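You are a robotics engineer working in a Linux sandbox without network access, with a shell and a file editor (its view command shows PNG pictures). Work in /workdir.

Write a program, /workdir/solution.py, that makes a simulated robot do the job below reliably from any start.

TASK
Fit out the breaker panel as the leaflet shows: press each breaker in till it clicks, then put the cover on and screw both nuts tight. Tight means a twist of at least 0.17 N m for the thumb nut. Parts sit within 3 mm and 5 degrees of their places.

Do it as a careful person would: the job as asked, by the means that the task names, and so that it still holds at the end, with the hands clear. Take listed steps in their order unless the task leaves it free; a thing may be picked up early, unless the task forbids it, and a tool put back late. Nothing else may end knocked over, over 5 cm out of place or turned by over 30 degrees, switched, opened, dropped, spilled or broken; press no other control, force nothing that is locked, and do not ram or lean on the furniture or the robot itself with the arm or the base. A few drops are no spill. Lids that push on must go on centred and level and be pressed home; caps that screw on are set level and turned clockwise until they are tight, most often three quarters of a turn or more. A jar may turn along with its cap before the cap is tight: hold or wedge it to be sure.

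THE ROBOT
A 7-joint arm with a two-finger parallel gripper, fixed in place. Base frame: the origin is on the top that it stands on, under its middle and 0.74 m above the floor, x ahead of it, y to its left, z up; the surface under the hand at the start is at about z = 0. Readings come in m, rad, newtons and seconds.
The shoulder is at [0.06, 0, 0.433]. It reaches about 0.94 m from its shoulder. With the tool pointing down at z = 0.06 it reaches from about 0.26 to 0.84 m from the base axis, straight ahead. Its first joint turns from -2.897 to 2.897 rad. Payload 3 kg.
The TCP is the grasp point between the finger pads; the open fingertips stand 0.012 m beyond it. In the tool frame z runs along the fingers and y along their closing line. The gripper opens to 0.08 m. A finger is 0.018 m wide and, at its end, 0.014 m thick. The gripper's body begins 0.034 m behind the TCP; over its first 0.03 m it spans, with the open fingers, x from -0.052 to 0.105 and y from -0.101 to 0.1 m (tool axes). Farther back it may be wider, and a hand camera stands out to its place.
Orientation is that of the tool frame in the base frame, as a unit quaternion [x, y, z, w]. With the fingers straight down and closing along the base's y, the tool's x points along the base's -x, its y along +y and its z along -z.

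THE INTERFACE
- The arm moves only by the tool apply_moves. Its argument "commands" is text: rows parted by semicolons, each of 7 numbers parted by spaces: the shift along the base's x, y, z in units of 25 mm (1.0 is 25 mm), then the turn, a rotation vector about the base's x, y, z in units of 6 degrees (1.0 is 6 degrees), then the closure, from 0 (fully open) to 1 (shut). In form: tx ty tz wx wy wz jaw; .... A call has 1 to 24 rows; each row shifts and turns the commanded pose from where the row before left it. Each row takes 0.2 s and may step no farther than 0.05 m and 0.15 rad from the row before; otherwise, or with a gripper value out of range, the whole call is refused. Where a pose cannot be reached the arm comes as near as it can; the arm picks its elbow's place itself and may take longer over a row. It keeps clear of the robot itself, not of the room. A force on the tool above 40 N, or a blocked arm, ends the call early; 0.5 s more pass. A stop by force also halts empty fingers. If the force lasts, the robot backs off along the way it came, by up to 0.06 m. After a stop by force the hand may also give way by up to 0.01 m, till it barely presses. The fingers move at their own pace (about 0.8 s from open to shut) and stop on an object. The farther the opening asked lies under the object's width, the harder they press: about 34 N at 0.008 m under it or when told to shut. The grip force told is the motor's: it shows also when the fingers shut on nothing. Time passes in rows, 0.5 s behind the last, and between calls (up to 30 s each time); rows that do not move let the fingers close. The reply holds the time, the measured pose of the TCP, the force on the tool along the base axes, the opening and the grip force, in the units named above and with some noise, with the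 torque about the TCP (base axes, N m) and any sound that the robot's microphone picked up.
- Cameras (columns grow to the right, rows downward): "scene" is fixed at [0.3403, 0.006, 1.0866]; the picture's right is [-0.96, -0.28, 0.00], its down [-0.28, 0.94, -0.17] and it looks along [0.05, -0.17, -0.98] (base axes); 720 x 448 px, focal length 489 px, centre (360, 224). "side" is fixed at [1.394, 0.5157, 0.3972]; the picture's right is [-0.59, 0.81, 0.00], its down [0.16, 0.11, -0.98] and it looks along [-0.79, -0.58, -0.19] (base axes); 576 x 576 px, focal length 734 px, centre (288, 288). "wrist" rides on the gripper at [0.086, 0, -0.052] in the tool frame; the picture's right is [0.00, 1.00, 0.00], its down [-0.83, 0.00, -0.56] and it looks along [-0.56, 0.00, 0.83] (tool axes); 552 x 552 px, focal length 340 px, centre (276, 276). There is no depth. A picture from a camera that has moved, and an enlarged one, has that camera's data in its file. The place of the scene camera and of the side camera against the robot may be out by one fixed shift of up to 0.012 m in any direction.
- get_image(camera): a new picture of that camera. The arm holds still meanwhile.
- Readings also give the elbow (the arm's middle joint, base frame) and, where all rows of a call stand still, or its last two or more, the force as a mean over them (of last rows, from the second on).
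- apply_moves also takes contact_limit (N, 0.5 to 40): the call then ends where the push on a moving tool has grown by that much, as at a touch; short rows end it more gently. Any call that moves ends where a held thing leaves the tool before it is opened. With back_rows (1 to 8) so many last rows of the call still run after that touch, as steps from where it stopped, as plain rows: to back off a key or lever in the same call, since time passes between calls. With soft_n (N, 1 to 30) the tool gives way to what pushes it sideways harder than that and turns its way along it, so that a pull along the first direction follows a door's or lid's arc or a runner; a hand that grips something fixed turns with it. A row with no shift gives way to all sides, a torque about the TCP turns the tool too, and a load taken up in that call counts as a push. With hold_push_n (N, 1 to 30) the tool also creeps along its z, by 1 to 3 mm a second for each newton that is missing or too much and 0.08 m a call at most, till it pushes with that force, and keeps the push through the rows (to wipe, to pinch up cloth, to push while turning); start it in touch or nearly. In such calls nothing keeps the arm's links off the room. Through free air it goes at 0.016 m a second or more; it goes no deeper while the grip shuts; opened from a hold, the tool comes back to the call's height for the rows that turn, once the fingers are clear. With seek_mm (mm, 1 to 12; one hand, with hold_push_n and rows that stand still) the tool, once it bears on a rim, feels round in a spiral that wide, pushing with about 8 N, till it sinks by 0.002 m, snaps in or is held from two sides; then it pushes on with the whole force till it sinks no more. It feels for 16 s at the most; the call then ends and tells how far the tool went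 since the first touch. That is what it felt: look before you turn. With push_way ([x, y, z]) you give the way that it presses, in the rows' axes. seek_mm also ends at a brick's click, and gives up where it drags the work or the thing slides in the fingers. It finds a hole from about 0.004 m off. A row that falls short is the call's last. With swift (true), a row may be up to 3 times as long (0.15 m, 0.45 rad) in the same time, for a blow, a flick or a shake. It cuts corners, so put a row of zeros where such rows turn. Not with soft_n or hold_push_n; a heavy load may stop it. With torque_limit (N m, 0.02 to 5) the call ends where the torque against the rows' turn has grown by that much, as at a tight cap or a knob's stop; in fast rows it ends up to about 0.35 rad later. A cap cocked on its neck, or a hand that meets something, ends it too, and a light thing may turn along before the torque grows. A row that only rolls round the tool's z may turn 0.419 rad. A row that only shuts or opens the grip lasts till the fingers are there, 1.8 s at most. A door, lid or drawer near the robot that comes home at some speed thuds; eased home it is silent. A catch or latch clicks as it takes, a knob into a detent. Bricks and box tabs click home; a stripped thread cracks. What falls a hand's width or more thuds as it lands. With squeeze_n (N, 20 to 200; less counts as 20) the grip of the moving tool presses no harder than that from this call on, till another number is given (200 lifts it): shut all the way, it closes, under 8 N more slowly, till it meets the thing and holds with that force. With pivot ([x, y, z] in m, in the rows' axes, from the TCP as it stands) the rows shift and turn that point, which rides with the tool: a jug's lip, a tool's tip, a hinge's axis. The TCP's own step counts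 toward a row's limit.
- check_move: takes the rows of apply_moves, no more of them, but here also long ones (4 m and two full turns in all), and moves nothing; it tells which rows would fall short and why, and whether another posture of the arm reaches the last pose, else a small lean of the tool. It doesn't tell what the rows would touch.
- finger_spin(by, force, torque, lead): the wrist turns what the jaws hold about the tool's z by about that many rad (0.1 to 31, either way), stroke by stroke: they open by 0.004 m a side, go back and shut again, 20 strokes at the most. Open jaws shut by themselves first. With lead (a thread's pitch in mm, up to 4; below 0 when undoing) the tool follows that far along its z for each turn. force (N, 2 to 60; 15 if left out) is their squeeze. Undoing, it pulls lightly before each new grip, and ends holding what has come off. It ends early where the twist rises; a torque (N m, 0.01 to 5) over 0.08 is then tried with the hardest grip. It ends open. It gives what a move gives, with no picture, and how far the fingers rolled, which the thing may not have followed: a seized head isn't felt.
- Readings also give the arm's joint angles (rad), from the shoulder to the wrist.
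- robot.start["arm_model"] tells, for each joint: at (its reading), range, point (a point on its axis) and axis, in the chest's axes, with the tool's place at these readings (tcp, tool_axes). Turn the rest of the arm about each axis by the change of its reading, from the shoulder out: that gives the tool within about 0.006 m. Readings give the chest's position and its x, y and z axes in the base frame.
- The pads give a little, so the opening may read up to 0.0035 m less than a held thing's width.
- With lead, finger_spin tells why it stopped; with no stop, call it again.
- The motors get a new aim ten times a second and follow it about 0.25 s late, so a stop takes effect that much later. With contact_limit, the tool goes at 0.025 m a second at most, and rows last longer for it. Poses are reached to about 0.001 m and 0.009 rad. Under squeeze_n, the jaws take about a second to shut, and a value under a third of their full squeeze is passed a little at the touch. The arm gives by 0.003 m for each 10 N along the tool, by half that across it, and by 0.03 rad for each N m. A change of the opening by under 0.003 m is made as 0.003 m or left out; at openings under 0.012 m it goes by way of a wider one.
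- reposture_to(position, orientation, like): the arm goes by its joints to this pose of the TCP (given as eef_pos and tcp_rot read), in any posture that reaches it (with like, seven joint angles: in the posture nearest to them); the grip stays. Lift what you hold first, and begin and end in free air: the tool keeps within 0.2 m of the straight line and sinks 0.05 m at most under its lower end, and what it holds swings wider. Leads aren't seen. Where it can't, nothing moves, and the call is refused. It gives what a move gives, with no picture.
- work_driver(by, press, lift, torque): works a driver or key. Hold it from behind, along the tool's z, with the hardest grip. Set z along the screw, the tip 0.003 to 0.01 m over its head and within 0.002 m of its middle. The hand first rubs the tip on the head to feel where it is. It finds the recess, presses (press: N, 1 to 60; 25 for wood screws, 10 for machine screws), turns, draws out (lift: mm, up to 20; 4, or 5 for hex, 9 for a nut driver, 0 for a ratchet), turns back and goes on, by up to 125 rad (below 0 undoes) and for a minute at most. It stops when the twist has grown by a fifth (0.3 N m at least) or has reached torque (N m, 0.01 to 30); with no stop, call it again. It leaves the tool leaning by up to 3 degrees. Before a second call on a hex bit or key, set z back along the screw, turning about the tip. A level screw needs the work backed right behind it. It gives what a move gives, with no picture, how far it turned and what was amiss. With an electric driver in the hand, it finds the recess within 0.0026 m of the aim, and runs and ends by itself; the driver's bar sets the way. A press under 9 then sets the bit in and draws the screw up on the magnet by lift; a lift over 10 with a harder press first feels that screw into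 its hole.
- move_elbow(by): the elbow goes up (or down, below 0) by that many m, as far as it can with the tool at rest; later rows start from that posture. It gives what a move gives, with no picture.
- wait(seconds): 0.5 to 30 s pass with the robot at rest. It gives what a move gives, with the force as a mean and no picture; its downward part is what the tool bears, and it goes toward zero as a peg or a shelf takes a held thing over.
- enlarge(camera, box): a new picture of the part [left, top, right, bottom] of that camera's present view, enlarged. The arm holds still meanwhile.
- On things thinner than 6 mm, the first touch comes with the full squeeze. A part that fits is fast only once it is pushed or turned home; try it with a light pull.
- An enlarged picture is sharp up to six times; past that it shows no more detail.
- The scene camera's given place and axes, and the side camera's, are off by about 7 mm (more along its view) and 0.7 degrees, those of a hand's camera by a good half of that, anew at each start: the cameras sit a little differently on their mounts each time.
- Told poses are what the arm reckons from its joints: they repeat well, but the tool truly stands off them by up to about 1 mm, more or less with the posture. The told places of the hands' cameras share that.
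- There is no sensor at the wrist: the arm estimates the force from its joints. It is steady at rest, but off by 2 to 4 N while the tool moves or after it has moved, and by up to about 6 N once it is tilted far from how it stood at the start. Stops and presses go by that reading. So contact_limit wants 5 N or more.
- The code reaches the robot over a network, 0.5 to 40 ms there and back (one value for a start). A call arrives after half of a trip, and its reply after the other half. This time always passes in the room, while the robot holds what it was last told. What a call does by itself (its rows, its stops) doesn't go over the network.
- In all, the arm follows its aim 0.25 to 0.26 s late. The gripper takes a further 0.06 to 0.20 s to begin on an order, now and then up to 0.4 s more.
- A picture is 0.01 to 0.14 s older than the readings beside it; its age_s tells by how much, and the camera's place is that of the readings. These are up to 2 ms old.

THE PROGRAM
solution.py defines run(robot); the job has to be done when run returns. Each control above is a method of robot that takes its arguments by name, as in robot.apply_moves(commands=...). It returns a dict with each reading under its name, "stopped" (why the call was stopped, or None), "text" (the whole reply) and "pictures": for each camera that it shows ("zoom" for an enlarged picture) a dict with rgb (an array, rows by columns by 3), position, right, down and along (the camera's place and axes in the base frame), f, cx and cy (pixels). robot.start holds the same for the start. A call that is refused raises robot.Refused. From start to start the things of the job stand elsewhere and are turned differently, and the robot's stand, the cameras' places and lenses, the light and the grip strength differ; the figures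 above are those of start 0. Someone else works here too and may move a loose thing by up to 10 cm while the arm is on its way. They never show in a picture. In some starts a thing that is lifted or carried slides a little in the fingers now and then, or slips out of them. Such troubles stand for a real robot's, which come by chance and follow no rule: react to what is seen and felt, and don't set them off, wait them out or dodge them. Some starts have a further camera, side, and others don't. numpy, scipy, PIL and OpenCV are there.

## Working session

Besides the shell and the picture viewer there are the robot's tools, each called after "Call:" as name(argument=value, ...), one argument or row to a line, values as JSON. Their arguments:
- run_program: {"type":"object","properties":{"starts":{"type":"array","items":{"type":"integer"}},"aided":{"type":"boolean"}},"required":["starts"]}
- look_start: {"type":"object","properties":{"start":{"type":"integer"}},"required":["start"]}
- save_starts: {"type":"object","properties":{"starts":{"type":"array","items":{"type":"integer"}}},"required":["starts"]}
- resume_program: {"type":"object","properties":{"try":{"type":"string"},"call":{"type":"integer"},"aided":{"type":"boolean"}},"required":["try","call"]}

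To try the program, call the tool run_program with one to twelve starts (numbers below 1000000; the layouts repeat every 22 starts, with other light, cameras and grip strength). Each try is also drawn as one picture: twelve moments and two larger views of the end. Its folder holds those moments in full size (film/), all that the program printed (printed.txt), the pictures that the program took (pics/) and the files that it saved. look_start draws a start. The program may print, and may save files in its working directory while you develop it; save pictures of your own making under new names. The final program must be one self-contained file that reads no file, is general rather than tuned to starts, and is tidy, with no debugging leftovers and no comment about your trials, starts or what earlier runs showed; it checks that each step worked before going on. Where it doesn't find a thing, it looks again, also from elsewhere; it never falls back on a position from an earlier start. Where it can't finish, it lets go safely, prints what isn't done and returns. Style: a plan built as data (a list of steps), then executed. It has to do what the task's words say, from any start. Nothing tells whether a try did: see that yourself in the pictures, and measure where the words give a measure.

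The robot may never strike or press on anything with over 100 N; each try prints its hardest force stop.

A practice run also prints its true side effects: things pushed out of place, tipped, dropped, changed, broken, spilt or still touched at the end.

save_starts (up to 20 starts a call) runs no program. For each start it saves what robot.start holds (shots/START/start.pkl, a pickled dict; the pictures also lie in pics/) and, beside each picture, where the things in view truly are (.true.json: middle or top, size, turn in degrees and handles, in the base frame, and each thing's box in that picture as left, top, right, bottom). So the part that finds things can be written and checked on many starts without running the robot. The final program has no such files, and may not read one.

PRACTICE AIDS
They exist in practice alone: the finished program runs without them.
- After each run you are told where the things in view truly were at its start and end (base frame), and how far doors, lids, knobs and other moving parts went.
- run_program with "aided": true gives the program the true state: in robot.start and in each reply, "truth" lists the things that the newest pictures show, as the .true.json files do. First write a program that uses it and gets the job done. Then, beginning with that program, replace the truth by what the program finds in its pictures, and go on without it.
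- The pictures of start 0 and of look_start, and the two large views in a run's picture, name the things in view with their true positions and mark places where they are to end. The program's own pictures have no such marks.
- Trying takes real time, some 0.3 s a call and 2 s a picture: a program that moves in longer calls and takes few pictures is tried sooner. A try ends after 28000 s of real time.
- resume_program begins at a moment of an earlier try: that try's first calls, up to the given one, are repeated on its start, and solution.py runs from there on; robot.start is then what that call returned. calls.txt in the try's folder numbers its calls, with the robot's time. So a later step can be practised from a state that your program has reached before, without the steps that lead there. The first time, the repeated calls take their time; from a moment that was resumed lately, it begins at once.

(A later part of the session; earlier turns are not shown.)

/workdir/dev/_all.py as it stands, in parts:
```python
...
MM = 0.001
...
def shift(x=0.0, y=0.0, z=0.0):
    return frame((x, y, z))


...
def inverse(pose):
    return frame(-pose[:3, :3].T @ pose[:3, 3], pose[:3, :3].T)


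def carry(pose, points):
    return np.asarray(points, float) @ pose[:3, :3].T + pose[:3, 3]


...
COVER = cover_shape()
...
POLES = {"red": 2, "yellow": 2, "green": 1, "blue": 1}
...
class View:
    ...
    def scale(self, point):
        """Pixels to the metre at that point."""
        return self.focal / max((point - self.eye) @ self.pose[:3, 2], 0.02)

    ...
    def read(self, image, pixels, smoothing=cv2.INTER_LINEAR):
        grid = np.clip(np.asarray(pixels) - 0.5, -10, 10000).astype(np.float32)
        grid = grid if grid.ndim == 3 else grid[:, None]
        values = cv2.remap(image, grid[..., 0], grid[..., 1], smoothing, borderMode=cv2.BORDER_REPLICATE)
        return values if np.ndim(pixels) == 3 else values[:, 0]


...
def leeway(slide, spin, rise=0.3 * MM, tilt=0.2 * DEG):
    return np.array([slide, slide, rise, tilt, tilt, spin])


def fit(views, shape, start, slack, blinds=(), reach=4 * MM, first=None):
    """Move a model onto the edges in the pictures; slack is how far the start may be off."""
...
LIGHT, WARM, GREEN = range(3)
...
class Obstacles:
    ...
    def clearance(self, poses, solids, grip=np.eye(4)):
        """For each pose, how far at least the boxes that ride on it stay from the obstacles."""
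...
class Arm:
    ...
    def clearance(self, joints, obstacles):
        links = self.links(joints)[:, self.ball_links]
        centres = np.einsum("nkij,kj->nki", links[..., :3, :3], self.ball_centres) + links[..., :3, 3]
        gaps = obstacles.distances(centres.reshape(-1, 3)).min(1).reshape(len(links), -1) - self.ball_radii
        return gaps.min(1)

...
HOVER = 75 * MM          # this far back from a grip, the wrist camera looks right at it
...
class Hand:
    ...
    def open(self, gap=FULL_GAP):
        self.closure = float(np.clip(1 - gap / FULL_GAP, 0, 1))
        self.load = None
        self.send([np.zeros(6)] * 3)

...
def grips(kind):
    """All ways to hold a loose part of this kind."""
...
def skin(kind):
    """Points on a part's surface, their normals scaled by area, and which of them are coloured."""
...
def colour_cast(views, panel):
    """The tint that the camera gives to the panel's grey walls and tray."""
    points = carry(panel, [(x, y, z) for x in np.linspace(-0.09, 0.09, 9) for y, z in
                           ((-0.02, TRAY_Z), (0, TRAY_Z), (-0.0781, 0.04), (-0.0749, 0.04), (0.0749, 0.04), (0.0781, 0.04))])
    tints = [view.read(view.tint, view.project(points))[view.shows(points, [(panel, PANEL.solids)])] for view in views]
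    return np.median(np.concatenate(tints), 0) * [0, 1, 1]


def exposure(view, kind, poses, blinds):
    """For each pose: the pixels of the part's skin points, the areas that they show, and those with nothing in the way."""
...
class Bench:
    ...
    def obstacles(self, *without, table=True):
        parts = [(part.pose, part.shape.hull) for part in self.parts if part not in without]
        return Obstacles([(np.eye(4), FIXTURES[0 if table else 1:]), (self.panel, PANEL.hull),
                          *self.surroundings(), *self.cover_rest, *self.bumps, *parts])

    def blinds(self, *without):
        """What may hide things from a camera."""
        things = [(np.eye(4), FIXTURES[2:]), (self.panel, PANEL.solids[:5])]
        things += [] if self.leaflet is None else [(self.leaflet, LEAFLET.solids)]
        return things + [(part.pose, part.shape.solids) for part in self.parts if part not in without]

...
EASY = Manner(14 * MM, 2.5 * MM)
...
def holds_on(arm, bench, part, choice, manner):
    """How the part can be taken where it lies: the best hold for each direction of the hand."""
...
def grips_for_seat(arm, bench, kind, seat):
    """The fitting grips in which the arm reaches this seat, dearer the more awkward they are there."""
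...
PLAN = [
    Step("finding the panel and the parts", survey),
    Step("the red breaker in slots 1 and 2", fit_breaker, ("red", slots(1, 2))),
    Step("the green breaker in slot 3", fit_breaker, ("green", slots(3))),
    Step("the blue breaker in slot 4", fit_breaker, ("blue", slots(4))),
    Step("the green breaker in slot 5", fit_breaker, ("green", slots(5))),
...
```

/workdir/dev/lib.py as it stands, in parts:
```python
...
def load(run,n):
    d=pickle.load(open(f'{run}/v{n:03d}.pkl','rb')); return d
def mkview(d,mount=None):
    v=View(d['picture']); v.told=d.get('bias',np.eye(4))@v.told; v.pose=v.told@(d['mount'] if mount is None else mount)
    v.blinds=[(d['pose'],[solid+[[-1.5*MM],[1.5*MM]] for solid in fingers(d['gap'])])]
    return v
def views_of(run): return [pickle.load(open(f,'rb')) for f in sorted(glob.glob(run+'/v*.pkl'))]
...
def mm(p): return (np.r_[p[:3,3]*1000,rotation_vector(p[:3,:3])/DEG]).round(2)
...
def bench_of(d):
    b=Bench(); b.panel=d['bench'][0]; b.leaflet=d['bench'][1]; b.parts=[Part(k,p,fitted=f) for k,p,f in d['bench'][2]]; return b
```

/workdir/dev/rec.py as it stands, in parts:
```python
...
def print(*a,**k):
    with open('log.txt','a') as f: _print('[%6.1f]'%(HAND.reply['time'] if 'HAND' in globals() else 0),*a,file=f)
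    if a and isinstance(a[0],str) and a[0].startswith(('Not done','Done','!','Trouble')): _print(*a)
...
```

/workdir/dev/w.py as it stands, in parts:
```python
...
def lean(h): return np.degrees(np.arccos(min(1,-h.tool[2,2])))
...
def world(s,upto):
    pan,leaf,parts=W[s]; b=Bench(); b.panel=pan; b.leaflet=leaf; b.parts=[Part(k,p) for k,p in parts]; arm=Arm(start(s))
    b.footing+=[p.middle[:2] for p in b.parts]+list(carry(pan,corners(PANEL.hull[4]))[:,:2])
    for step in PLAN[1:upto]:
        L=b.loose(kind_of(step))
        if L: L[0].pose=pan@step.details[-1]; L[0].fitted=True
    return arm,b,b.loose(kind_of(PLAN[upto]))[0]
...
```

View /workdir/v/a.png

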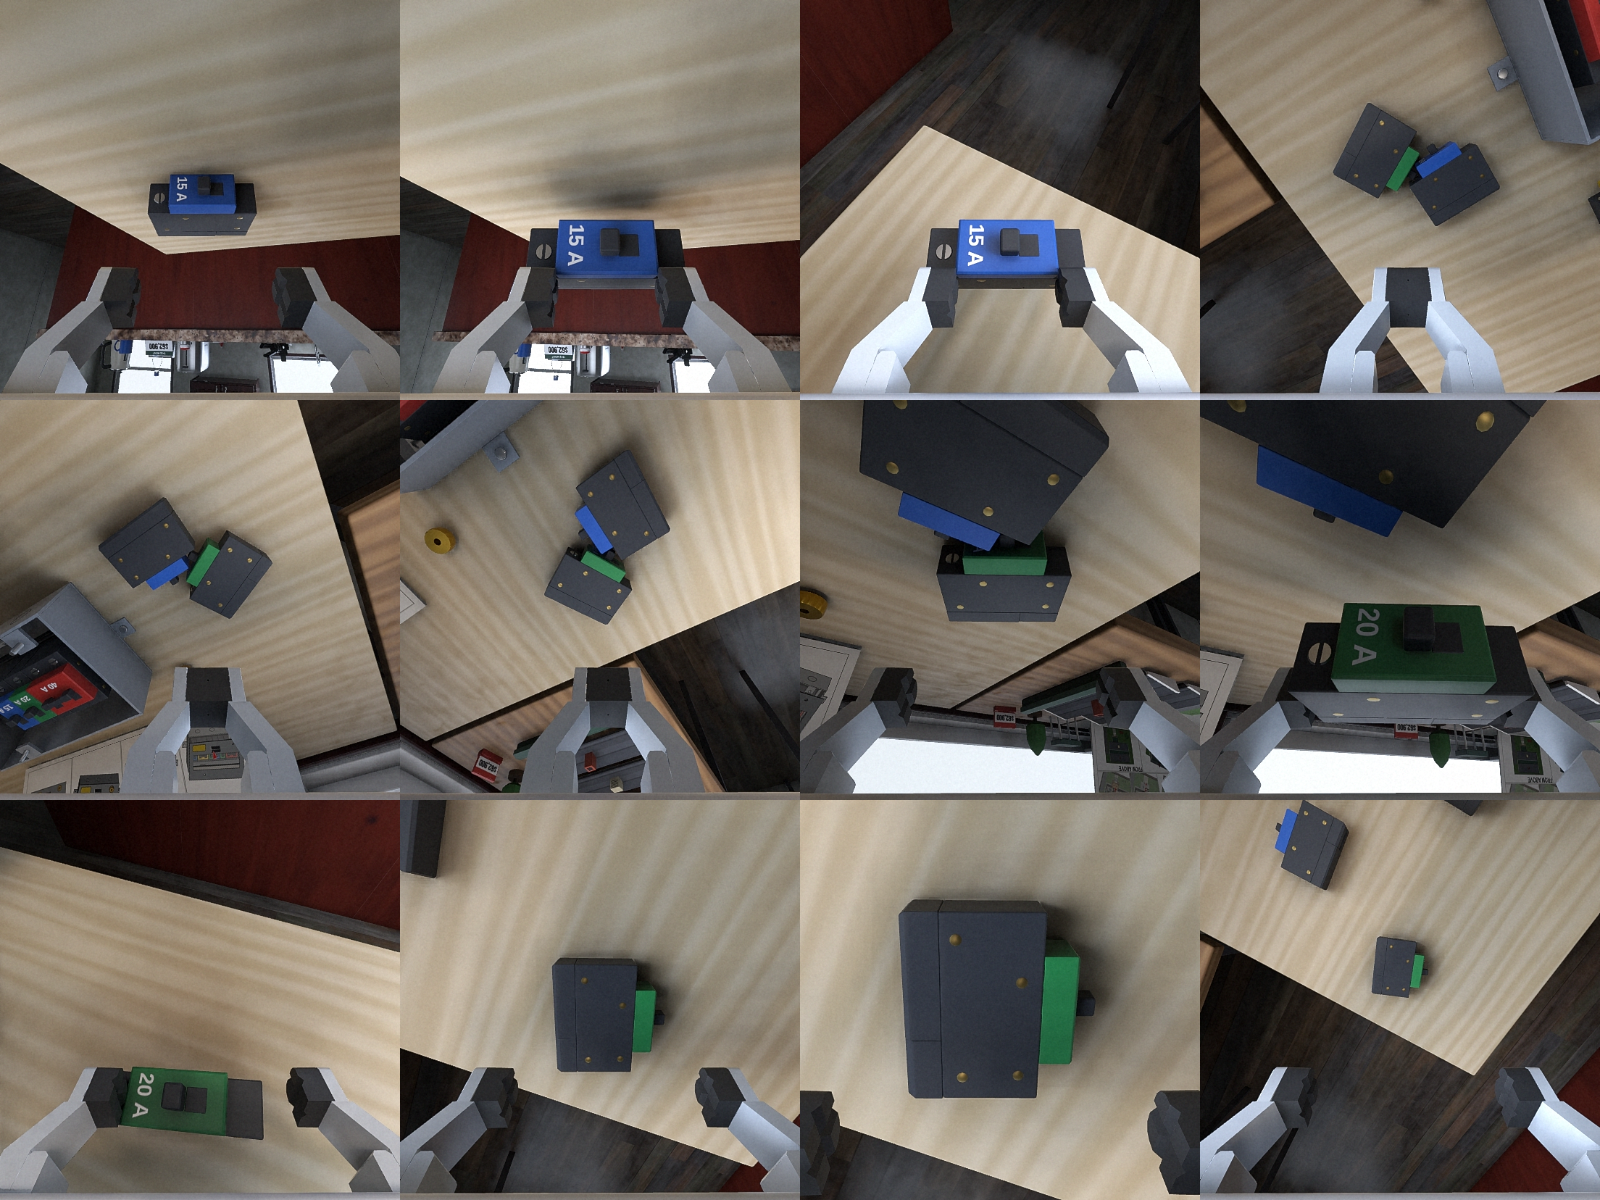

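```bash
cd /workdir && cat > dev/t_col.py <<'E'
exec(open('/workdir/dev/lib.py').read())
import sys
for run in sorted(glob.glob('runs/028_*')+glob.glob('runs/025_*')+glob.glob('runs/026_*')):
    V=views_of(run); B=[d for d in V if d['bench']]
    pan=V[-1]['bench'][0]
    cast=colour_cast([mkview(d,V[-1]['mount']) for d in V[:5]],pan)
    st={'blue':[], 'body':[], 'green':[], 'red':[]}
    for d,e in zip(V[12:],V[13:]):
        if d['load']: continue
        v=mkview(d); b=bench_of(e)
        for p in b.parts:
            if p.kind not in POLES or v.scale(p.middle)<900: continue
            f=fit([v],p.shape,p.pose,leeway(1*MM,.02),b.blinds(p),1.5*MM)
            if f.support<.8 or f.points<150: continue
            px,shown,_=exposure(v,p.kind,f.pose[None],b.blinds(p)); t=v.read(v.tint-cast.astype(np.float32),px[0]); col=skin(p.kind)[2]
            for name,w in ((p.kind,col),('body',~col)):
                s=w&(shown[0]>0)
                if name in st and shown[0][s].sum()>100:
                    ch=WARM if name in('blue','body') else GREEN
                    o=np.argsort(t[s,ch]); c=np.cumsum(shown[0][s][o]); c/=c[-1]
                    st[name].append([t[s,ch][o][np.searchsorted(c,q)] for q in (.25,.5,.75)])
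    print(run[5:],cast.round(2),' | '.join('%s n%d med %s'%(k,len(a),np.percentile(np.array(a)[:,1],[0,10,50,90,100]).round(2)) for k,a in st.items() if a and k in('blue','body')))
E
python3 dev/t_col.py
```

```text
025_start0 [ 0.    0.07 -0.02] blue n24 med [-1.29 -1.08 -0.84 -0.68 -0.63] | body n46 med [-0.23 -0.16 -0.06  0.05  0.5 ]
025_start1 [ 0.   -0.06 -0.03] blue n12 med [-1.03 -0.99 -0.92 -0.77 -0.53] | body n32 med [-0.04 -0.03  0.01  0.14  0.84]
025_start11 [ 0.   -0.07 -0.03] blue n46 med [-1.25 -1.07 -0.94 -0.73 -0.49] | body n142 med [-0.16 -0.11 -0.04  0.07  0.15]
025_start13 [0.   0.13 0.02] blue n18 med [-1.06 -0.89 -0.77 -0.56 -0.49] | body n63 med [-0.52 -0.11 -0.04  0.03  0.53]
025_start2 [ 0.    0.07 -0.05] blue n35 med [-0.87 -0.78 -0.68 -0.57 -0.49] | body n84 med [-0.12 -0.08 -0.01  0.07  0.87]
025_start7 [ 0.   -0.05 -0.04] blue n30 med [-1.08 -0.98 -0.85 -0.74 -0.56] | body n83 med [-0.89 -0.06 -0.    0.11  0.79]
026_start0 [ 0.    0.06 -0.02] blue n15 med [-0.99 -0.95 -0.86 -0.74 -0.71] | body n40 med [-0.13 -0.12 -0.07 -0.01  0.07]
026_start10 [ 0.    0.03 -0.03] blue n8 med [-0.78 -0.78 -0.73 -0.63 -0.59] | body n61 med [-0.05 -0.05 -0.03  0.04  0.13]
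026_start14 [ 0.    0.12 -0.02] blue n15 med [-0.96 -0.9  -0.82 -0.72 -0.65] | body n47 med [-0.12 -0.08 -0.04  0.09  0.15]
026_start17 [ 0.    0.06 -0.01] blue n7 med [-0.99 -0.98 -0.98 -0.95 -0.95] | body n27 med [-0.07 -0.06 -0.03  0.03  0.11]
026_start3 [ 0.    0.09 -0.03] blue n44 med [-1.07 -1.   -0.9  -0.66 -0.44] | body n87 med [-0.19 -0.13 -0.07 -0.01  0.06]
026_start9 [ 0.    0.1  -0.01] blue n39 med [-0.9  -0.88 -0.72 -0.62 -0.6 ] | body n74 med [-0.08 -0.04 -0.    0.03  0.12]
028_start0 [ 0.    0.06 -0.02] blue n19 med [-1.29 -1.04 -0.93 -0.68 -0.64] | body n38 med [-0.45 -0.14 -0.06  0.03  0.08]
028_start1 [ 0.   -0.06 -0.03] blue n12 med [-0.99 -0.98 -0.94 -0.78 -0.53] | body n37 med [-0.48 -0.04  0.02  0.26  0.78]
028_start11 [ 0.   -0.07 -0.03] blue n35 med [-1.27 -1.08 -0.81 -0.27 -0.24] | body n91 med [-0.15 -0.11 -0.05  0.05  0.15]
028_start3 [ 0.    0.09 -0.02] blue n18 med [-1.16 -1.03 -0.83 -0.66 -0.64] | body n41 med [-0.37 -0.13 -0.05  0.03  0.5 ]
028_start4 [ 0.    0.17 -0.04] blue n24 med [-0.95 -0.88 -0.8  -0.6  -0.48] | body n60 med [-0.46 -0.08 -0.02  0.14  0.85]
028_start5 [ 0.    0.02 -0.01] blue n16 med [-0.83 -0.83 -0.73 -0.63 -0.51] | body n39 med [-0.07 -0.04  0.01  0.11  0.95]
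```

```bash
cd /workdir && awk '$0 ~ /^\[ *(2[1-9][0-9]|30[0-9])\./' runs/028_start4/log.txt | cut -c1-330; echo; awk '$0 ~ /^\[ *(59[0-9]|6[0-9][0-9]|7[0-9][0-9])\./' runs/028_start0/log.txt | grep -v apply_moves | cut -c1-150
```

```text
[ 213.6] after red v 36 0.875 292 [-0.22  0.15  0.62  0.1   0.38 -0.26]
[ 213.6] grips for seat [np.float64(0.0), np.float64(0.54)] 2
[ 213.6] pick green w 0.076 lean 30.059 cost 3.458 play 0.014 roll 0.0 at [0.7559 0.2526 0.0125] 
[ 221.8]   hover v 38 True 0.676 [-0.44  0.62 -0.51  0.08 -0.01 -0.01]
[ 229.8]   shut 0.076 45.9 [-1.7  0.6  0.8] [-0.18  1.02  0.08  0.13 -0.15 -0.01]
[ 229.8]   lift [0.   0.   0.07]
[ 232.5]   in hand v 39 0.892 442 [ 0.22 -0.07 -0.33  0.    0.22  0.32] gap 0.076 [-1.2  1.9 -2.3]
[ 239.6]   slid? 0.577 0.954 [ 0.16  0.16  1.25 -0.06 -4.09 -0.3 ]
[ 239.6]   in hand v 40 0.954 429 [ 0.16  0.16  1.25 -0.06 -4.09 -0.3 ] gap 0.075 [2.  1.2 1.2]
[ 244.3]    [apply_moves t=246.4] stopped in row 7: the force on the tool changed by as much as was asked; the commanded pose now lies on the row's line, as far along as the tool got STOPPED [-1.5, -0.6, 3.8]
[ 247.5]   put [-0.862   0.3418 -0.9152] [-1.5 -0.6  3.6]
[ 251.7]   stands v 41 True 0.701 [-0.9   0.24 -0.99 -0.02  0.08 -0.05]
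[ 251.7] pick green w 0.044 lean 0.08 cost 0.073 play 0.014 roll 0.0 at [0.2812 0.296  0.0373] 
[ 262.0]   hover v 42 True 0.654 [-0.86  0.03 -0.07  0.    0.06  0.06]
[ 268.9]   shut 0.043 46.0 [-0.7  0.2  0.5] [-0.73  0.37  0.3  -0.46  0.09  0.02]
[ 268.9]    [apply_moves t=270.1] stopped in row 3: the force on the tool passed its limit at 40 N (the readings are from after the stop); the commanded pose is now the measured one STOPPED [-0.3, 0.8, 2.5]
[ 270.1]    [wait t=270.8] stopped: the force on the tool passed its limit at 40 N (the readings are from after the stop); the commanded pose is now the measured one STOPPED [-1.2, 0.5, 2.0]
[ 270.8] Trouble with the green breaker in slot 3: the green part has fallen.
[ 272.5]    [apply_moves t=273.4] stopped in row 2: the force on the tool changed by as much as was asked; the commanded pose now lies on the row's line, as far along as the tool got STOPPED [-1.1, 1.4, 1.2]
[ 300.6]    groups 3 [(3, array([0.281, 0.298, 0.055]))]
[ 300.6]     tumbled 0.704 [0.45, 0.39, 0.27, 0.27, 0.2, 0.15, 0.14, 0.13] 0.707 591
[ 300.6]    made out green 0.445 True [0.281  0.297  0.0371] 0.005
[ 300.6] grips for seat [np.float64(0.0), np.float64(0.54)] 2
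[ 300.6] pick green w 0.044 lean 0.005 cost 0.071 play 0.014 roll 0.0 at [0.281  0.297  0.0371] 

[ 592.9] after blue v 78 0.936 219 [-0.36 -0.12  0.45  0.09  0.12 -0.11]
[ 592.9] grips for seat [np.float64(0.42), np.float64(0.43), np.float64(0.43), np.float64(0.44), np.float64(0.45), np.float64(0.56)] 28
[ 592.9] pick cover w 0.04 lean 10.006 cost 1.855 play 0.014 roll 0.0 at [ 0.1162 -0.3017  0.0285] 
[ 600.7]   hover v 79 True 0.931 [ 0.46 -0.23  0.36 -0.03 -0.12  0.08]
[ 607.5]   shut 0.04 34.1 [ 0.2 -0.2  0.4] [ 0.84  0.34 -0.25  0.16  0.48 -0.57]
[ 607.5]   lift [0.    0.    0.065]
[ 610.1]   slid? 0.759 0.932 [ 0.98  1.63 -2.8   0.13  1.94  0.09]
[ 610.1]   in hand v 80 0.932 236 [ 0.98  1.63 -2.8   0.13  1.94  0.09] gap 0.04 [-1.6  0.8 -3. ]
[ 621.6]   in hand v 81 0.85 237 [ 0.6   0.09 -0.17 -0.21  0.07 -0.6 ] gap 0.04 [-1.8 -0.5 -4.3]
[ 621.6]   panel 0.911 331 [ 0.2   0.03  0.23  0.01  0.01 -0.02]
[ 623.0]   in hand v 82 0.896 181 [ 0.2   0.05 -0.12 -0.09  0.06 -0.14] gap 0.04 [-1.4 -0.4 -3.2]
[ 623.0]   panel 0.898 301 [ 0.32  0.04  0.06  0.01 -0.    0.01]
[ 626.6]   lowered 0 0 17.12 [-1.7 -0.5 -1.6]
[ 627.9]   in hand v 83 0.88 236 [ 0.09  0.09 -0.03  0.02  0.12  0.04] gap 0.04 [-1.5  2.1 -1.6]
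[ 627.9]   panel 0.913 258 [ 0.29  0.1   0.18  0.01 -0.01 -0.01]
[ 632.2]   lowered 0 0 16.35 [-2.3  0.8 -1.3]
[ 633.6]   in hand v 84 0.864 234 [-0.01  0.02  0.   -0.12  0.34 -0.03] gap 0.04 [-0.1  0.6 -2.4]
[ 633.6]   panel 0.847 251 [ 0.21  0.01  0.21  0.01 -0.01  0.04]
[ 637.4]   lowered 0 1 17.017 [-0.2  1.2 -1.2]
[ 638.7]   in hand v 85 0.878 235 [-0.01 -0.03  0.01 -0.05  0.17 -0.05] gap 0.04 [-1.  -0.7 -3.4]
[ 638.7]   panel 0.875 252 [ 0.32  0.07  0.23  0.02 -0.01  0.06]
[ 642.2]   lowered 1 0 17.085 [-0.3  0.1 -3.6]
[ 643.6]   in hand v 86 0.839 235 [-0.1  -0.03  0.03 -0.11  0.05  0.01] gap 0.04 [-0.3 -0.6 -1.7]
[ 643.6]   panel 0.861 253 [ 0.31  0.05 -0.01  0.02 -0.01  0.06]
[ 648.1]   lowered -1 0 17.077 [-0.6 -0.8 -1.9]
[ 649.4]   in hand v 87 0.81 235 [-0.12 -0.07  0.08 -0.08  0.04 -0.03] gap 0.04 [-0.1  0.4 -3.6]
[ 649.4]   panel 0.868 252 [ 0.35  0.16  0.19  0.01 -0.01  0.04]
[ 653.6]   lowered 0 -1 16.991 [-0.6  0.4 -1.1]
[ 654.9]   in hand v 88 0.859 235 [-0.   -0.    0.01  0.01  0.12  0.  ] gap 0.04 [-0.4  0.9 -3. ]
[ 654.9]   panel 0.867 253 [ 0.33  0.01  0.29  0.01 -0.01  0.05]
[ 658.8]   lowered 1 1 16.676 [-0.8  1.4 -1.5]
[ 660.1]   in hand v 89 0.875 235 [ 0.04  0.05 -0.    0.02  0.06  0.02] gap 0.04 [ 0.3  1.  -3.1]
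[ 660.1]   panel 0.875 250 [ 0.27 -0.11  0.29  0.01 -0.    0.01]
[ 664.0]   lowered -1 1 16.675 [-0.9  0.7 -2. ]
[ 665.4]   in hand v 90 0.883 236 [ 0.25  0.1  -0.3  -0.1   0.26  0.01] gap 0.04 [-1.4  0.2 -3.2]
[ 665.4]   panel 0.887 254 [ 0.    0.28 -0.14  0.01 -0.    0.04]
[ 669.3]   lowered 1 -1 16.938 [-0.2 -1.  -1.5]
[ 670.6]   in hand v 91 0.89 235 [ 0.12  0.02  0.02  0.02  0.06 -0.05] gap 0.04 [-0.8  0.7 -4.3]
[ 670.6]   panel 0.854 246 [ 0.15  0.16 -0.01  0.01 -0.01  0.07]
[ 674.0]   lowered -1 -1 17.396 [-1.3  1.7 -2.1]
[ 675.4]   in hand v 92 0.844 237 [ 0.11  0.04 -0.09 -0.04  0.13  0.  ] gap 0.04 [ 0.4 -1.6 -2.1]
[ 675.4]   panel 0.874 252 [ 0.28  0.19  0.27  0.02 -0.01  0.01]
[ 679.9]   lowered 0 0 17.023 [-0.5 -1.1 -1.3]
[ 686.7]   laid 16.723 [-1.7 -0.2 -1. ]
[ 692.9] after cover v 93 0.371 377 [ 2.04  5.69 -2.01  1.72  1.45  0.32]
[ 707.1]    groups 5 [(3, array([ 0.274, -0.242,  0.077]))]
[ 707.1]     tumbled 0.985 [0.47, 0.35, 0.31, 0.3, 0.28, 0.27, 0.26, 0.25] 0.484 1451
[ 707.1]    made out cover 0.473 False [ 0.3483 -0.2973  0.0864] 2.374
[ 707.1] Trouble with the cover: it does not sit in its place.
[ 715.3] grips for seat [np.float64(0.42), np.float64(0.43), np.float64(0.43), np.float64(0.44), np.float64(0.45), np.float64(0.56)] 28
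[ 715.3] pick cover w 0.012 lean 2.374 cost 1.455 play 0.014 roll 0.0 at [ 0.3483 -0.2973  0.0864] astray
[ 721.5]   hover v 98 True 0.94 [ 0.47  1.    4.98  0.4   3.04 -0.65]
[ 721.5] pick cover w 0.012 lean 9.328 cost 0.666 play 0.014 roll 0.0 at [ 0.3474 -0.2982  0.0914] astray
[ 724.6]   hover v 99 True 0.91 [0.25 0.1  0.09 0.   0.05 0.01]
[ 731.1]   shut 0.012 34.6 [-1.4  0.4  0.3] [-0.08 -0.33 -0.44 -0.13 -0.19  0.04]
[ 733.3]   in hand v 100 0.989 289 [0.15 0.06 0.19 0.07 0.44 0.13] gap 0.012 [ 0.2 -0.4 -2.2]
[ 734.5]   in hand v 101 0.995 289 [-0.05  0.03  0.07  0.05  0.04  0.01] gap 0.012 [-1.5  0.  -2.8]
[ 734.5]   panel 0.948 12 [-0.04  0.    0.01  0.    0.    0.  ]
[ 735.9]   in hand v 102 0.998 290 [-0.    0.01  0.   -0.01  0.02 -0.  ] gap 0.012 [-0.1  0.  -2.8]
[ 735.9]   panel 0.0 0 [0. 0. 0. 0. 0. 0.]
[ 740.5]   lowered 0 0 4.806 [-0.3  0.9 -2.7]
[ 743.4]   laid 0.506 [ 0.6 -0.7 -1.2]
[ 749.4] after cover v 103 0.965 455 [-0.56  0.59  0.36  0.21 -0.07 -0.  ]
[ 749.4] grips for seat [0.0, 0.2, 0.45, 1.15, 0.0, 0.2] 144
[ 749.4] pick nut w 0.024 lean 0.085 cost 0.45 play 0.014 roll 0.0 at [ 0.5839 -0.3208  0.0057] 
[ 754.1]   hover v 104 True 0.939 [-1.06  0.07  0.06 -0.    0.   -0.  ]
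[ 761.5]   shut 0.024 33.7 [-1.5 -1.2  2.3] [ 0.91 -0.12 -0.13  0.01 -0.04 -0.25]
[ 763.7]   in hand v 105 1.0 63 [-0.73 -0.05 -0.25 -0.14 -0.11 -0.01] gap 0.024 [-0.2  1.7  0.4]
[ 766.7]   in hand v 106 1.0 63 [-0.01 -0.03  0.01 -0.03  0.02  0.  ] gap 0.024 [-0.2  0.   0.2]
[ 766.7]   panel 0.985 65 [ 0.11  0.24 -0.13  0.   -0.    0.07]
[ 768.3]   in hand v 107 1.0 63 [-0.06  0.02  0.04  0.05 -0.06 -0.  ] gap 0.024 [-1.9  1.5  0.5]
[ 768.3]   panel 0.809 61 [ 0.29  0.09 -0.16  0.   -0.    0.04]
[ 772.8]   nut touch 6.023 [ 0.5 -0.5 -0.2] [-0.51 -0.53 -6.02 -0.23 -0.05 -0.25]
[ 772.8]    [finger_spin t=828.0] fingers rolled: 12.008 | strokes: 6  [-1.4, -0.2, 0.4]
```

```bash
cd /workdir && ls shots | tr '\n' ' '; python3 - <<'E'
exec(open('/workdir/dev/w.py').read())
for s in (0,1,3,4,5,8,9,11,13,14,15):
    arm,b,part=world(s,7)
    choice=grips_for_seat(arm,b,'cover',PLAN[7].details[-1])
    H=holds_on(arm,b,part,choice,EASY)
    print(s,carry(part.pose,(0,0,0)).round(2),' '.join('w%d l%d c%.1f'%(h.grip.width*1000,lean(h),h.cost) for h in H[:7]))
run='runs/028_start0'
ims=[cv2.resize(load(run,n)['picture']['rgb'][...,::-1],(500,500)) for n in (79,80,82,92,93,98)]
cv2.imwrite('v/a.png',np.vstack([np.hstack(ims[k:k+3]) for k in (0,3)]))
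for n in (80,82,83,92):
    d=load(run,n); t=[t for t in d['truth'] if 'cover' in t['name'] and 'rest' not in t['name']]; print(n,t[0] if t else None, carry(d['pose']@load(run,n+1)['load'][0],COVER.middle) if load(run,n+1)['load'] else None)
E
```

```text
0 1 10 11 12 13 14 15 16 17 18 19 2 20 21 3 4 5 6 7 8 9 0 [ 0.12 -0.3   0.02] w40 l9 c1.9 w40 l9 c1.9 w40 l0 c2.0 w40 l19 c2.1 w40 l19 c2.1 w40 l29 c2.3 w40 l29 c2.4
1 [0.38 0.11 0.02] w40 l0 c1.8 w40 l0 c1.8 w40 l9 c1.8 w40 l9 c1.8 w40 l19 c2.3 w40 l10 c2.3 w40 l19 c2.3
3 [ 0.05 -0.3   0.02] w12 l0 c1.7 w12 l0 c1.8 w40 l9 c1.9 w40 l9 c1.9 w40 l0 c2.1 w40 l19 c2.1 w40 l19 c2.1
4 [0.26 0.06 0.02] w12 l10 c0.4 w12 l10 c0.4 w12 l9 c0.4 w12 l9 c0.4 w12 l0 c0.5 w12 l0 c0.6 w12 l20 c0.8
5 [0.31 0.01 0.02] w12 l19 c0.7 w12 l19 c0.7 w12 l9 c0.8 w12 l9 c0.8 w12 l29 c0.9 w12 l29 c0.9 w12 l0 c1.2
8 [ 0.29 -0.01  0.02] w12 l19 c0.9 w12 l19 c0.9 w12 l9 c0.9 w12 l9 c0.9 w12 l29 c1.0 w12 l29 c1.0 w12 l0 c1.2
9 [0.24 0.24 0.02] w40 l9 c1.8 w40 l9 c1.8 w40 l0 c2.0 w40 l0 c2.1 w40 l19 c2.1 w40 l19 c2.1 w40 l10 c2.3
11 [ 0.26 -0.02  0.02] w12 l0 c1.7 w40 l29 c3.4 w40 l19 c3.5
13 [ 0.06 -0.28  0.02] w12 l0 c1.5 w12 l0 c1.5 w40 l9 c1.9 w40 l9 c1.9 w12 l9 c2.0 w12 l9 c2.0 w40 l19 c2.1
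14 [ 0.08 -0.28  0.02] w12 l0 c1.5 w12 l0 c1.9 w40 l9 c1.9 w40 l9 c1.9 w40 l0 c2.0 w40 l0 c2.0 w40 l19 c2.1
15 [ 0.1  -0.27  0.02] w40 l8 c1.9 w40 l8 c1.9 w40 l18 c2.1 w40 l18 c2.1 w40 l11 c2.1 w40 l1 c2.1 w40 l28 c2.4
80 {'name': 'panel cover', 'centre': [0.115, -0.301, 0.096], 'size': [0.242, 0.16, 0.024], 'yaw': 111.0, 'tilt': 1, 'foot_top_z': [0.083, 0.11]} [ 0.118 -0.302  0.096]
82 {'name': 'panel cover', 'centre': [0.348, -0.298, 0.105], 'size': [0.242, 0.16, 0.024], 'yaw': 180.0, 'tilt': 2, 'foot_top_z': [0.089, 0.12]} [ 0.35  -0.295  0.105]
83 {'name': 'panel cover', 'centre': [0.348, -0.298, 0.102], 'size': [0.242, 0.16, 0.024], 'yaw': 179.0, 'tilt': 2, 'foot_top_z': [0.087, 0.117]} [ 0.35  -0.295  0.102]
92 {'name': 'panel cover', 'centre': [0.348, -0.297, 0.102], 'size': [0.242, 0.16, 0.024], 'yaw': 179.0, 'tilt': 2, 'foot_top_z': [0.086, 0.117]} None
```

View /workdir/v/a.png

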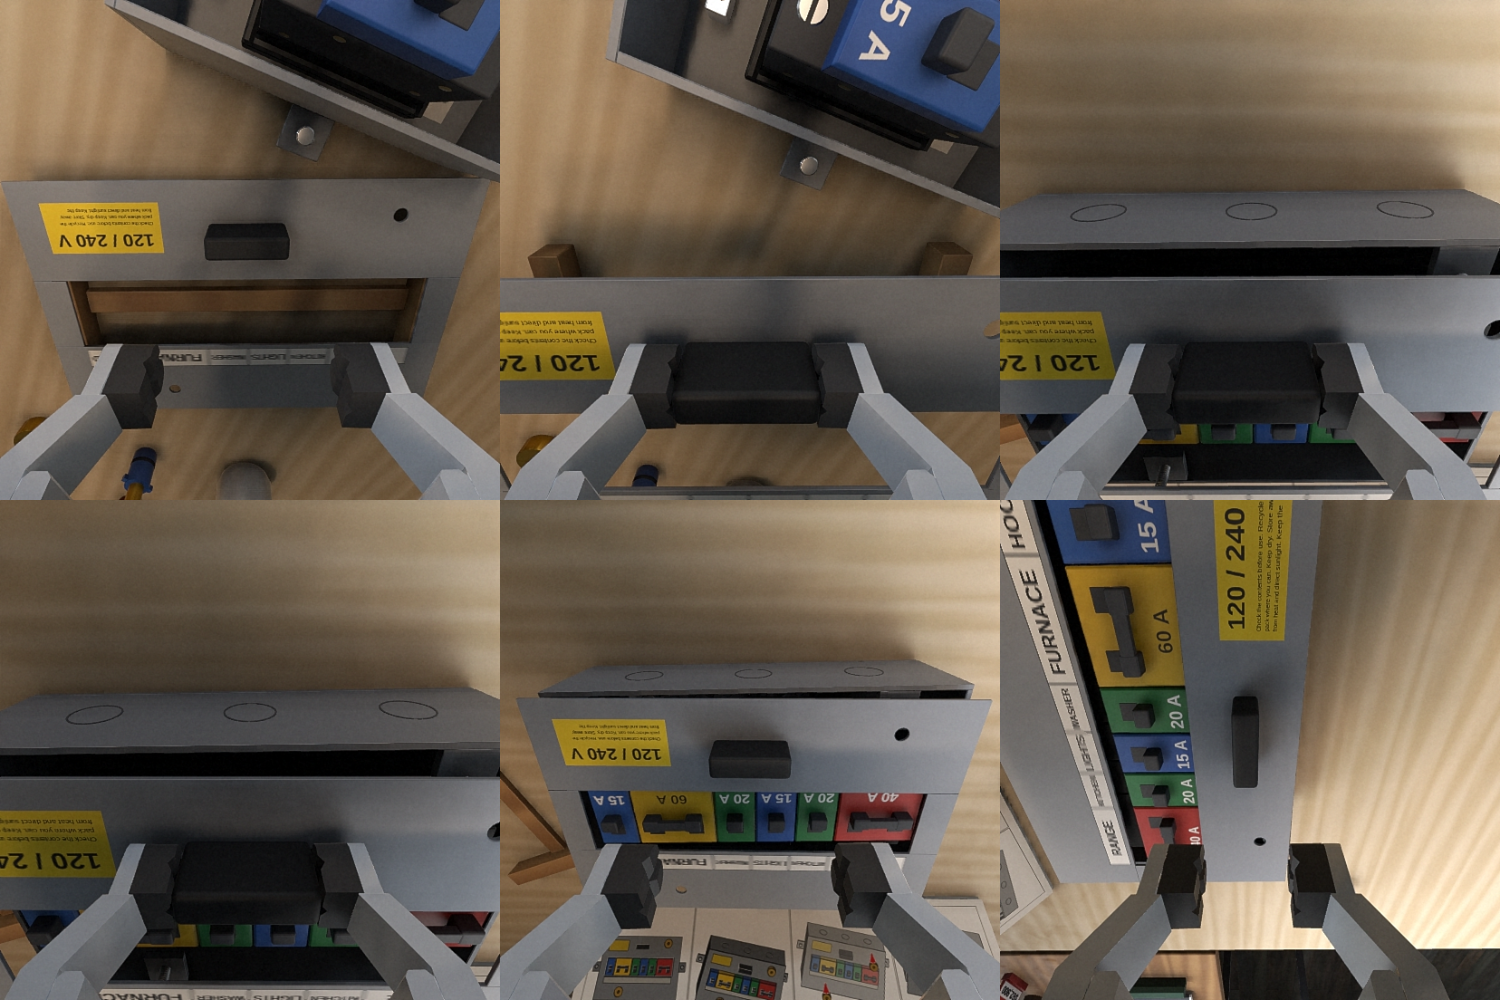

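```bash
cd /workdir && python3 - <<'E'
exec(open('/workdir/dev/w.py').read())
for s in (0,1,9,15,3,13):
    arm,b,part=world(s,7)
    print(s,mm(inverse(b.panel)@part.pose)[[0,1,5]])
    G=[g for g in grips('cover') if g.width<.02 and g.pose[2,2]<-.8]
    ob=b.obstacles(part,table=False)
    rows=[]
    for g in G:
        t=part.pose@g.pose
        rows.append((ob.clearance(t,g.hand)[0],ob.clearance(t@shift(z=-HOVER),g.hand)[0],g))
    for z in sorted({round(g.pose[2,3],4) for g in G}):
        R=[r for r in rows if abs(r[2].pose[2,3]-z)<1e-4]
        best=sorted(R,key=lambda r:-r[0])[:1]+[r for r in R if r[2].pose[2,2]<-.999 and abs(r[2].pose[0,3])<1e-4]+sorted([r for r in R if r[2].pose[2,2]<-.999],key=lambda r:-r[0])[:1]
        print('  z',z,' | '.join('%.1f %.1f x%.0f l%.0f c%.2f'%(r[0]*1000,r[1]*1000,r[2].pose[0,3]*1000,np.degrees(np.arccos(-r[2].pose[2,2])),r[2].cost) for r in best))
E
grep -h "pick cover\|lowered" runs/028_start{1,3,4,5}/log.txt runs/025_*/log.txt | cut -c1-110
```

```text
0 [234.12   7.2  -69.24]
  z 0.0195 4.6 40.0 x8 l0 c0.41 | -1.3 40.0 x0 l0 c0.36 | -1.3 40.0 x0 l0 c0.36 | 4.6 40.0 x8 l0 c0.41
  z 0.022 7.1 40.0 x10 l0 c0.71 | -1.3 40.0 x0 l0 c0.65 | -1.3 40.0 x0 l0 c0.65 | 7.1 40.0 x10 l0 c0.71
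  z 0.0245 9.6 40.0 x12 l0 c1.14 | -1.3 40.0 x0 l0 c0.94 | -1.3 40.0 x0 l0 c0.94 | 9.6 40.0 x12 l0 c1.14
  z 0.027 12.1 40.0 x15 l0 c1.19 | 0.5 40.0 x0 l0 c0.97 | 0.5 40.0 x0 l0 c0.97 | 12.1 40.0 x15 l0 c1.19
1 [ 203.49 -105.66 -108.3 ]
  z 0.0195 8.8 40.0 x20 l30 c1.15 | -2.2 34.2 x0 l0 c0.36 | -2.2 34.2 x0 l0 c0.36 | 6.0 34.2 x20 l0 c1.20
  z 0.022 10.0 40.0 x20 l30 c1.21 | -2.2 36.7 x0 l0 c0.65 | -2.2 36.7 x0 l0 c0.65 | 5.6 36.7 x18 l0 c1.14
  z 0.0245 9.4 40.0 x18 l30 c1.16 | -2.2 39.2 x0 l0 c0.94 | -2.2 39.2 x0 l0 c0.94 | 3.2 39.2 x15 l0 c1.17
  z 0.027 5.5 40.0 x12 l30 c1.17 | -2.2 40.0 x0 l0 c0.97 | -2.2 40.0 x0 l0 c0.97 | 3.2 40.0 x15 l0 c1.19
9 [205.76 -56.99 -94.54]
  z 0.0195 -3.7 27.7 x-18 l10 c1.04 | -4.7 34.5 x0 l0 c0.36 | -4.7 34.5 x0 l0 c0.36 | -4.3 27.7 x-5 l0 c0.39
  z 0.022 -3.4 27.7 x-18 l0 c1.14 | -4.7 37.0 x0 l0 c0.65 | -4.7 37.0 x0 l0 c0.65 | -3.4 27.7 x-18 l0 c1.14
  z 0.0245 -3.5 28.0 x-15 l0 c1.17 | -4.7 39.5 x0 l0 c0.94 | -4.7 39.5 x0 l0 c0.94 | -3.5 28.0 x-15 l0 c1.17
  z 0.027 -3.5 30.5 x-15 l0 c1.19 | -4.7 40.0 x0 l0 c0.97 | -4.7 40.0 x0 l0 c0.97 | -3.5 30.5 x-15 l0 c1.19
15 [249.32 -29.73 -85.22]
  z 0.0195 4.6 40.0 x12 l0 c0.68 | -1.5 40.0 x0 l0 c0.36 | -1.5 40.0 x0 l0 c0.36 | 4.6 40.0 x12 l0 c0.68
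  z 0.022 7.1 40.0 x10 l0 c0.71 | -1.5 40.0 x0 l0 c0.65 | -1.5 40.0 x0 l0 c0.65 | 7.1 40.0 x10 l0 c0.71
  z 0.0245 9.6 40.0 x15 l0 c1.17 | -1.5 40.0 x0 l0 c0.94 | -1.5 40.0 x0 l0 c0.94 | 9.6 40.0 x15 l0 c1.17
  z 0.027 12.1 40.0 x15 l0 c1.19 | 0.0 40.0 x0 l0 c0.97 | 0.0 40.0 x0 l0 c0.97 | 12.1 40.0 x15 l0 c1.19
3 [250.73   3.11 -66.96]
  z 0.0195 6.4 -17.5 x20 l30 c1.15 | 3.8 40.0 x0 l0 c0.36 | 3.8 40.0 x0 l0 c0.36 | 3.8 40.0 x-10 l0 c0.44
  z 0.022 8.6 -17.5 x20 l30 c1.21 | 6.3 40.0 x0 l0 c0.65 | 6.3 40.0 x0 l0 c0.65 | 6.3 40.0 x-8 l0 c0.69
  z 0.0245 9.5 -15.2 x18 l30 c1.16 | 8.8 40.0 x0 l0 c0.94 | 8.8 40.0 x0 l0 c0.94 | 8.8 40.0 x-5 l0 c0.95
  z 0.027 11.3 40.0 x-2 l0 c0.98 | 11.3 40.0 x0 l0 c0.97 | 11.3 40.0 x0 l0 c0.97 | 11.3 40.0 x-2 l0 c0.98
13 [239.21 -13.44 -68.18]
  z 0.0195 8.8 -23.7 x15 l30 c0.67 | 4.9 40.0 x0 l0 c0.36 | 4.9 40.0 x0 l0 c0.36 | 4.9 40.0 x-8 l0 c0.41
  z 0.022 11.0 -23.7 x15 l30 c0.81 | 7.4 40.0 x0 l0 c0.65 | 7.4 40.0 x0 l0 c0.65 | 7.4 40.0 x-10 l0 c0.71
  z 0.0245 12.9 -23.7 x15 l30 c1.00 | 9.9 40.0 x0 l0 c0.94 | 9.9 40.0 x0 l0 c0.94 | 9.9 40.0 x-5 l0 c0.95
  z 0.027 14.1 -21.2 x12 l30 c1.17 | 12.4 40.0 x0 l0 c0.97 | 12.4 40.0 x0 l0 c0.97 | 12.4 40.0 x15 l0 c1.19
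[ 693.6] pick cover w 0.04 lean 0.209 cost 1.779 play 0.014 roll 0.0 at [0.379  0.1111 0.0282] 
[ 718.9]   lowered 0 0 4.292 [-0.4 -0.7 -1.7]
[ 588.1] pick cover w 0.012 lean 0.724 cost 1.722 play 0.014 roll 0.0 at [ 0.0486 -0.2978  0.0291] 
[ 620.1]   lowered 0 0 4.938 [ 0.3 -0.1 -0.3]
[ 966.1] pick cover w 0.012 lean 9.995 cost 0.427 play 0.014 roll 0.0 at [0.2579 0.0613 0.0301] 
[ 999.0]   lowered 0 0 5.014 [-1.1  0.6  0. ]
[ 572.2] pick cover w 0.012 lean 19.676 cost 0.684 play 0.014 roll 0.0 at [0.3124 0.0089 0.031 ] 
[ 606.4]   lowered 0 0 4.159 [-3.8 -2.5 -2.5]
[ 665.0] pick cover w 0.04 lean 10.008 cost 1.558 play 0.014 roll 0.0 at [ 0.1162 -0.3015  0.0286]
[ 700.4]   lowered 0 0 15.259 [-0.7  0.9 -3. ]
[ 705.2]   lowered 0 0 16.524 [-1.9  0.6 -2.2]
[ 710.2]   lowered 0 1 15.519 [-1.3  1.  -3.1]
[ 715.4]   lowered 1 0 15.486 [-1.   0.9 -2.4]
[ 720.5]   lowered -1 0 15.871 [-1.1 -0.3 -2.8]
[ 726.2]   lowered 0 -1 12.113 [-1.7  3.1 -2. ]
[ 731.1]   lowered 1 1 17.158 [ 0.   0.2 -2.3]
[ 735.9]   lowered -1 1 17.274 [-1.8 -0.9 -2.5]
[ 740.5]   lowered 1 -1 17.716 [-0.8  1.2 -1.2]
[ 746.0]   lowered -1 -1 18.407 [-0.1  0.2 -3.3]
[ 771.6] pick cover w 0.04 lean 30.073 cost 2.313 play 0.014 roll 0.0 at [ 0.1135 -0.3006  0.0292]
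[ 802.1]   lowered 0 0 7.977 [-1.7  0.3 -2.9]
[ 812.8]   lowered 0 0 8.063 [-0.4 -0.6 -1.8]
[ 823.2]   lowered 0 1 17.587 [ 0.1 -0.6 -3.6]
[ 827.4]   lowered 1 0 17.487 [-0.5 -0.6 -2.6]
[ 833.4]   lowered -1 0 16.933 [-0.7  2.  -2. ]
[ 838.5]   lowered 0 -1 7.759 [-0.3 -0.7 -2. ]
[ 848.8]   lowered 1 1 17.554 [-1.5 -2.3 -2.6]
[ 854.7]   lowered -1 1 16.826 [-2.6 -0.4 -3.5]
[ 859.6]   lowered 1 -1 8.12 [ 0.1 -0.6 -1.8]
[ 870.5]   lowered -1 -1 8.859 [-1.6  0.  -3.1]
[ 898.1] pick cover w 0.04 lean 30.01 cost 2.282 play 0.014 roll 0.0 at [ 0.1153 -0.3016  0.0294]
[ 919.5]   lowered 0 0 7.163 [-1.8  0.5 -3.1]
[ 930.1]   lowered 0 0 7.519 [-2.7  0.8 -1.8]
[ 942.2]   lowered 0 1 16.278 [-2.   2.2 -2.2]
[ 947.4]   lowered 1 0 7.979 [ 1.1 -0.8 -2.2]
[ 957.5]   lowered -1 0 16.917 [-1.2 -1.  -2.5]
[ 962.6]   lowered 0 -1 8.12 [-3.6 -0.8 -0.4]
[ 973.1]   lowered 1 1 17.098 [-0.6  0.2 -2.8]
[ 977.5]   lowered -1 1 17.044 [-1.5 -0.9 -1.6]
[ 982.2]   lowered 1 -1 8.47 [ 0.5 -1.1 -2.8]
[ 993.2]   lowered -1 -1 8.161 [-0.2  0.1 -2.8]
[1017.8] pick cover w 0.04 lean 30.003 cost 2.315 play 0.014 roll 0.0 at [ 0.1153 -0.3022  0.0292]
[1038.9]   lowered 0 0 8.153 [-0.9  0.6 -2.1]
[1048.9]   lowered 0 0 16.822 [-1.3 -1.1 -2.9]
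[1053.4]   lowered 0 1 17.22 [-0.6 -0.3 -2.9]
[1058.3]   lowered 1 0 7.794 [-1.4 -1.  -2.1]
[1068.6]   lowered -1 0 17.098 [-1.9 -1.7 -1.9]
[1073.3]   lowered 0 -1 7.19 [-2.1 -0.6 -2.2]
[1083.6]   lowered 1 1 16.937 [-0.6 -0.7 -2.6]
[1088.0]   lowered -1 1 16.843 [-1.2 -0.5 -1.1]
[1093.0]   lowered 1 -1 7.781 [ 0.1 -0.9 -2.6]
[1103.8]   lowered -1 -1 15.216 [-2.9 -0.9 -1.8]
[1123.5] pick cover w 0.04 lean 29.992 cost 2.313 play 0.014 roll 0.0 at [ 0.1156 -0.3027  0.0292]
[1144.0]   lowered 0 0 15.938 [-1.1 -0.3 -1.6]
[1148.8]   lowered 0 0 7.982 [-1.1  0.2 -2.8]
[1160.7]   lowered 0 1 16.63 [-0.1  1.5 -1.7]
[1165.3]   lowered 1 0 17.177 [-1.8 -2.1 -2.3]
[1169.9]   lowered -1 0 16.902 [-0.7  0.7 -1.2]
[1174.6]   lowered 0 -1 8.743 [-0.2 -1.4 -1.9]
[1184.7]   lowered 1 1 17.348 [-1.8 -0.8 -1. ]
[1189.2]   lowered -1 1 16.831 [-1.4 -0.2 -3.5]
[1194.1]   lowered 1 -1 7.561 [-0.2 -0.7 -1.6]
[1204.8]   lowered -1 -1 15.635 [-2.6 -2.9 -1.7]
[1224.7] pick cover w 0.04 lean 29.985 cost 2.309 play 0.014 roll 0.0 at [ 0.1158 -0.3024  0.0293]
[1247.8]   lowered 0 0 15.35 [-0.7 -1.5 -3.1]
[1252.7]   lowered 0 0 14.971 [-2.2 -1.2 -1. ]
[1257.6]   lowered 0 1 15.406 [-1.4  0.9 -2.6]
[1262.7]   lowered 1 0 8.307 [-1.   0.4 -2.7]
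[ 667.4] pick cover w 0.04 lean 10.39 cost 1.544 play 0.014 roll 0.0 at [0.3789 0.1115 0.0288]
[ 704.3]   lowered 0 0 7.007 [-0.5 -1.1 -2.6]
[ 994.7] pick cover w 0.012 lean 0.156 cost 1.834 play 0.014 roll 0.0 at [ 0.2607 -0.0244  0.0308]
[ 781.5] pick cover w 0.04 lean 9.637 cost 1.643 play 0.014 roll 0.0 at [ 0.0607 -0.2819  0.0302]
[ 855.0]   lowered 0 0 7.605 [-0.8 -1.2 -2.3]
[ 923.1] pick cover w 0.012 lean 0.085 cost 1.673 play 0.014 roll 0.0 at [ 0.0383 -0.2713  0.0297]
[ 955.0]   lowered 0 0 8.162 [-1.9  0.  -2.3]
[ 825.5] pick cover w 0.04 lean 10.058 cost 1.618 play 0.014 roll 0.0 at [ 0.1951 -0.2668  0.0293]
[ 903.2]   lowered 0 0 7.649 [ 0.5 -3.5 -3. ]
```

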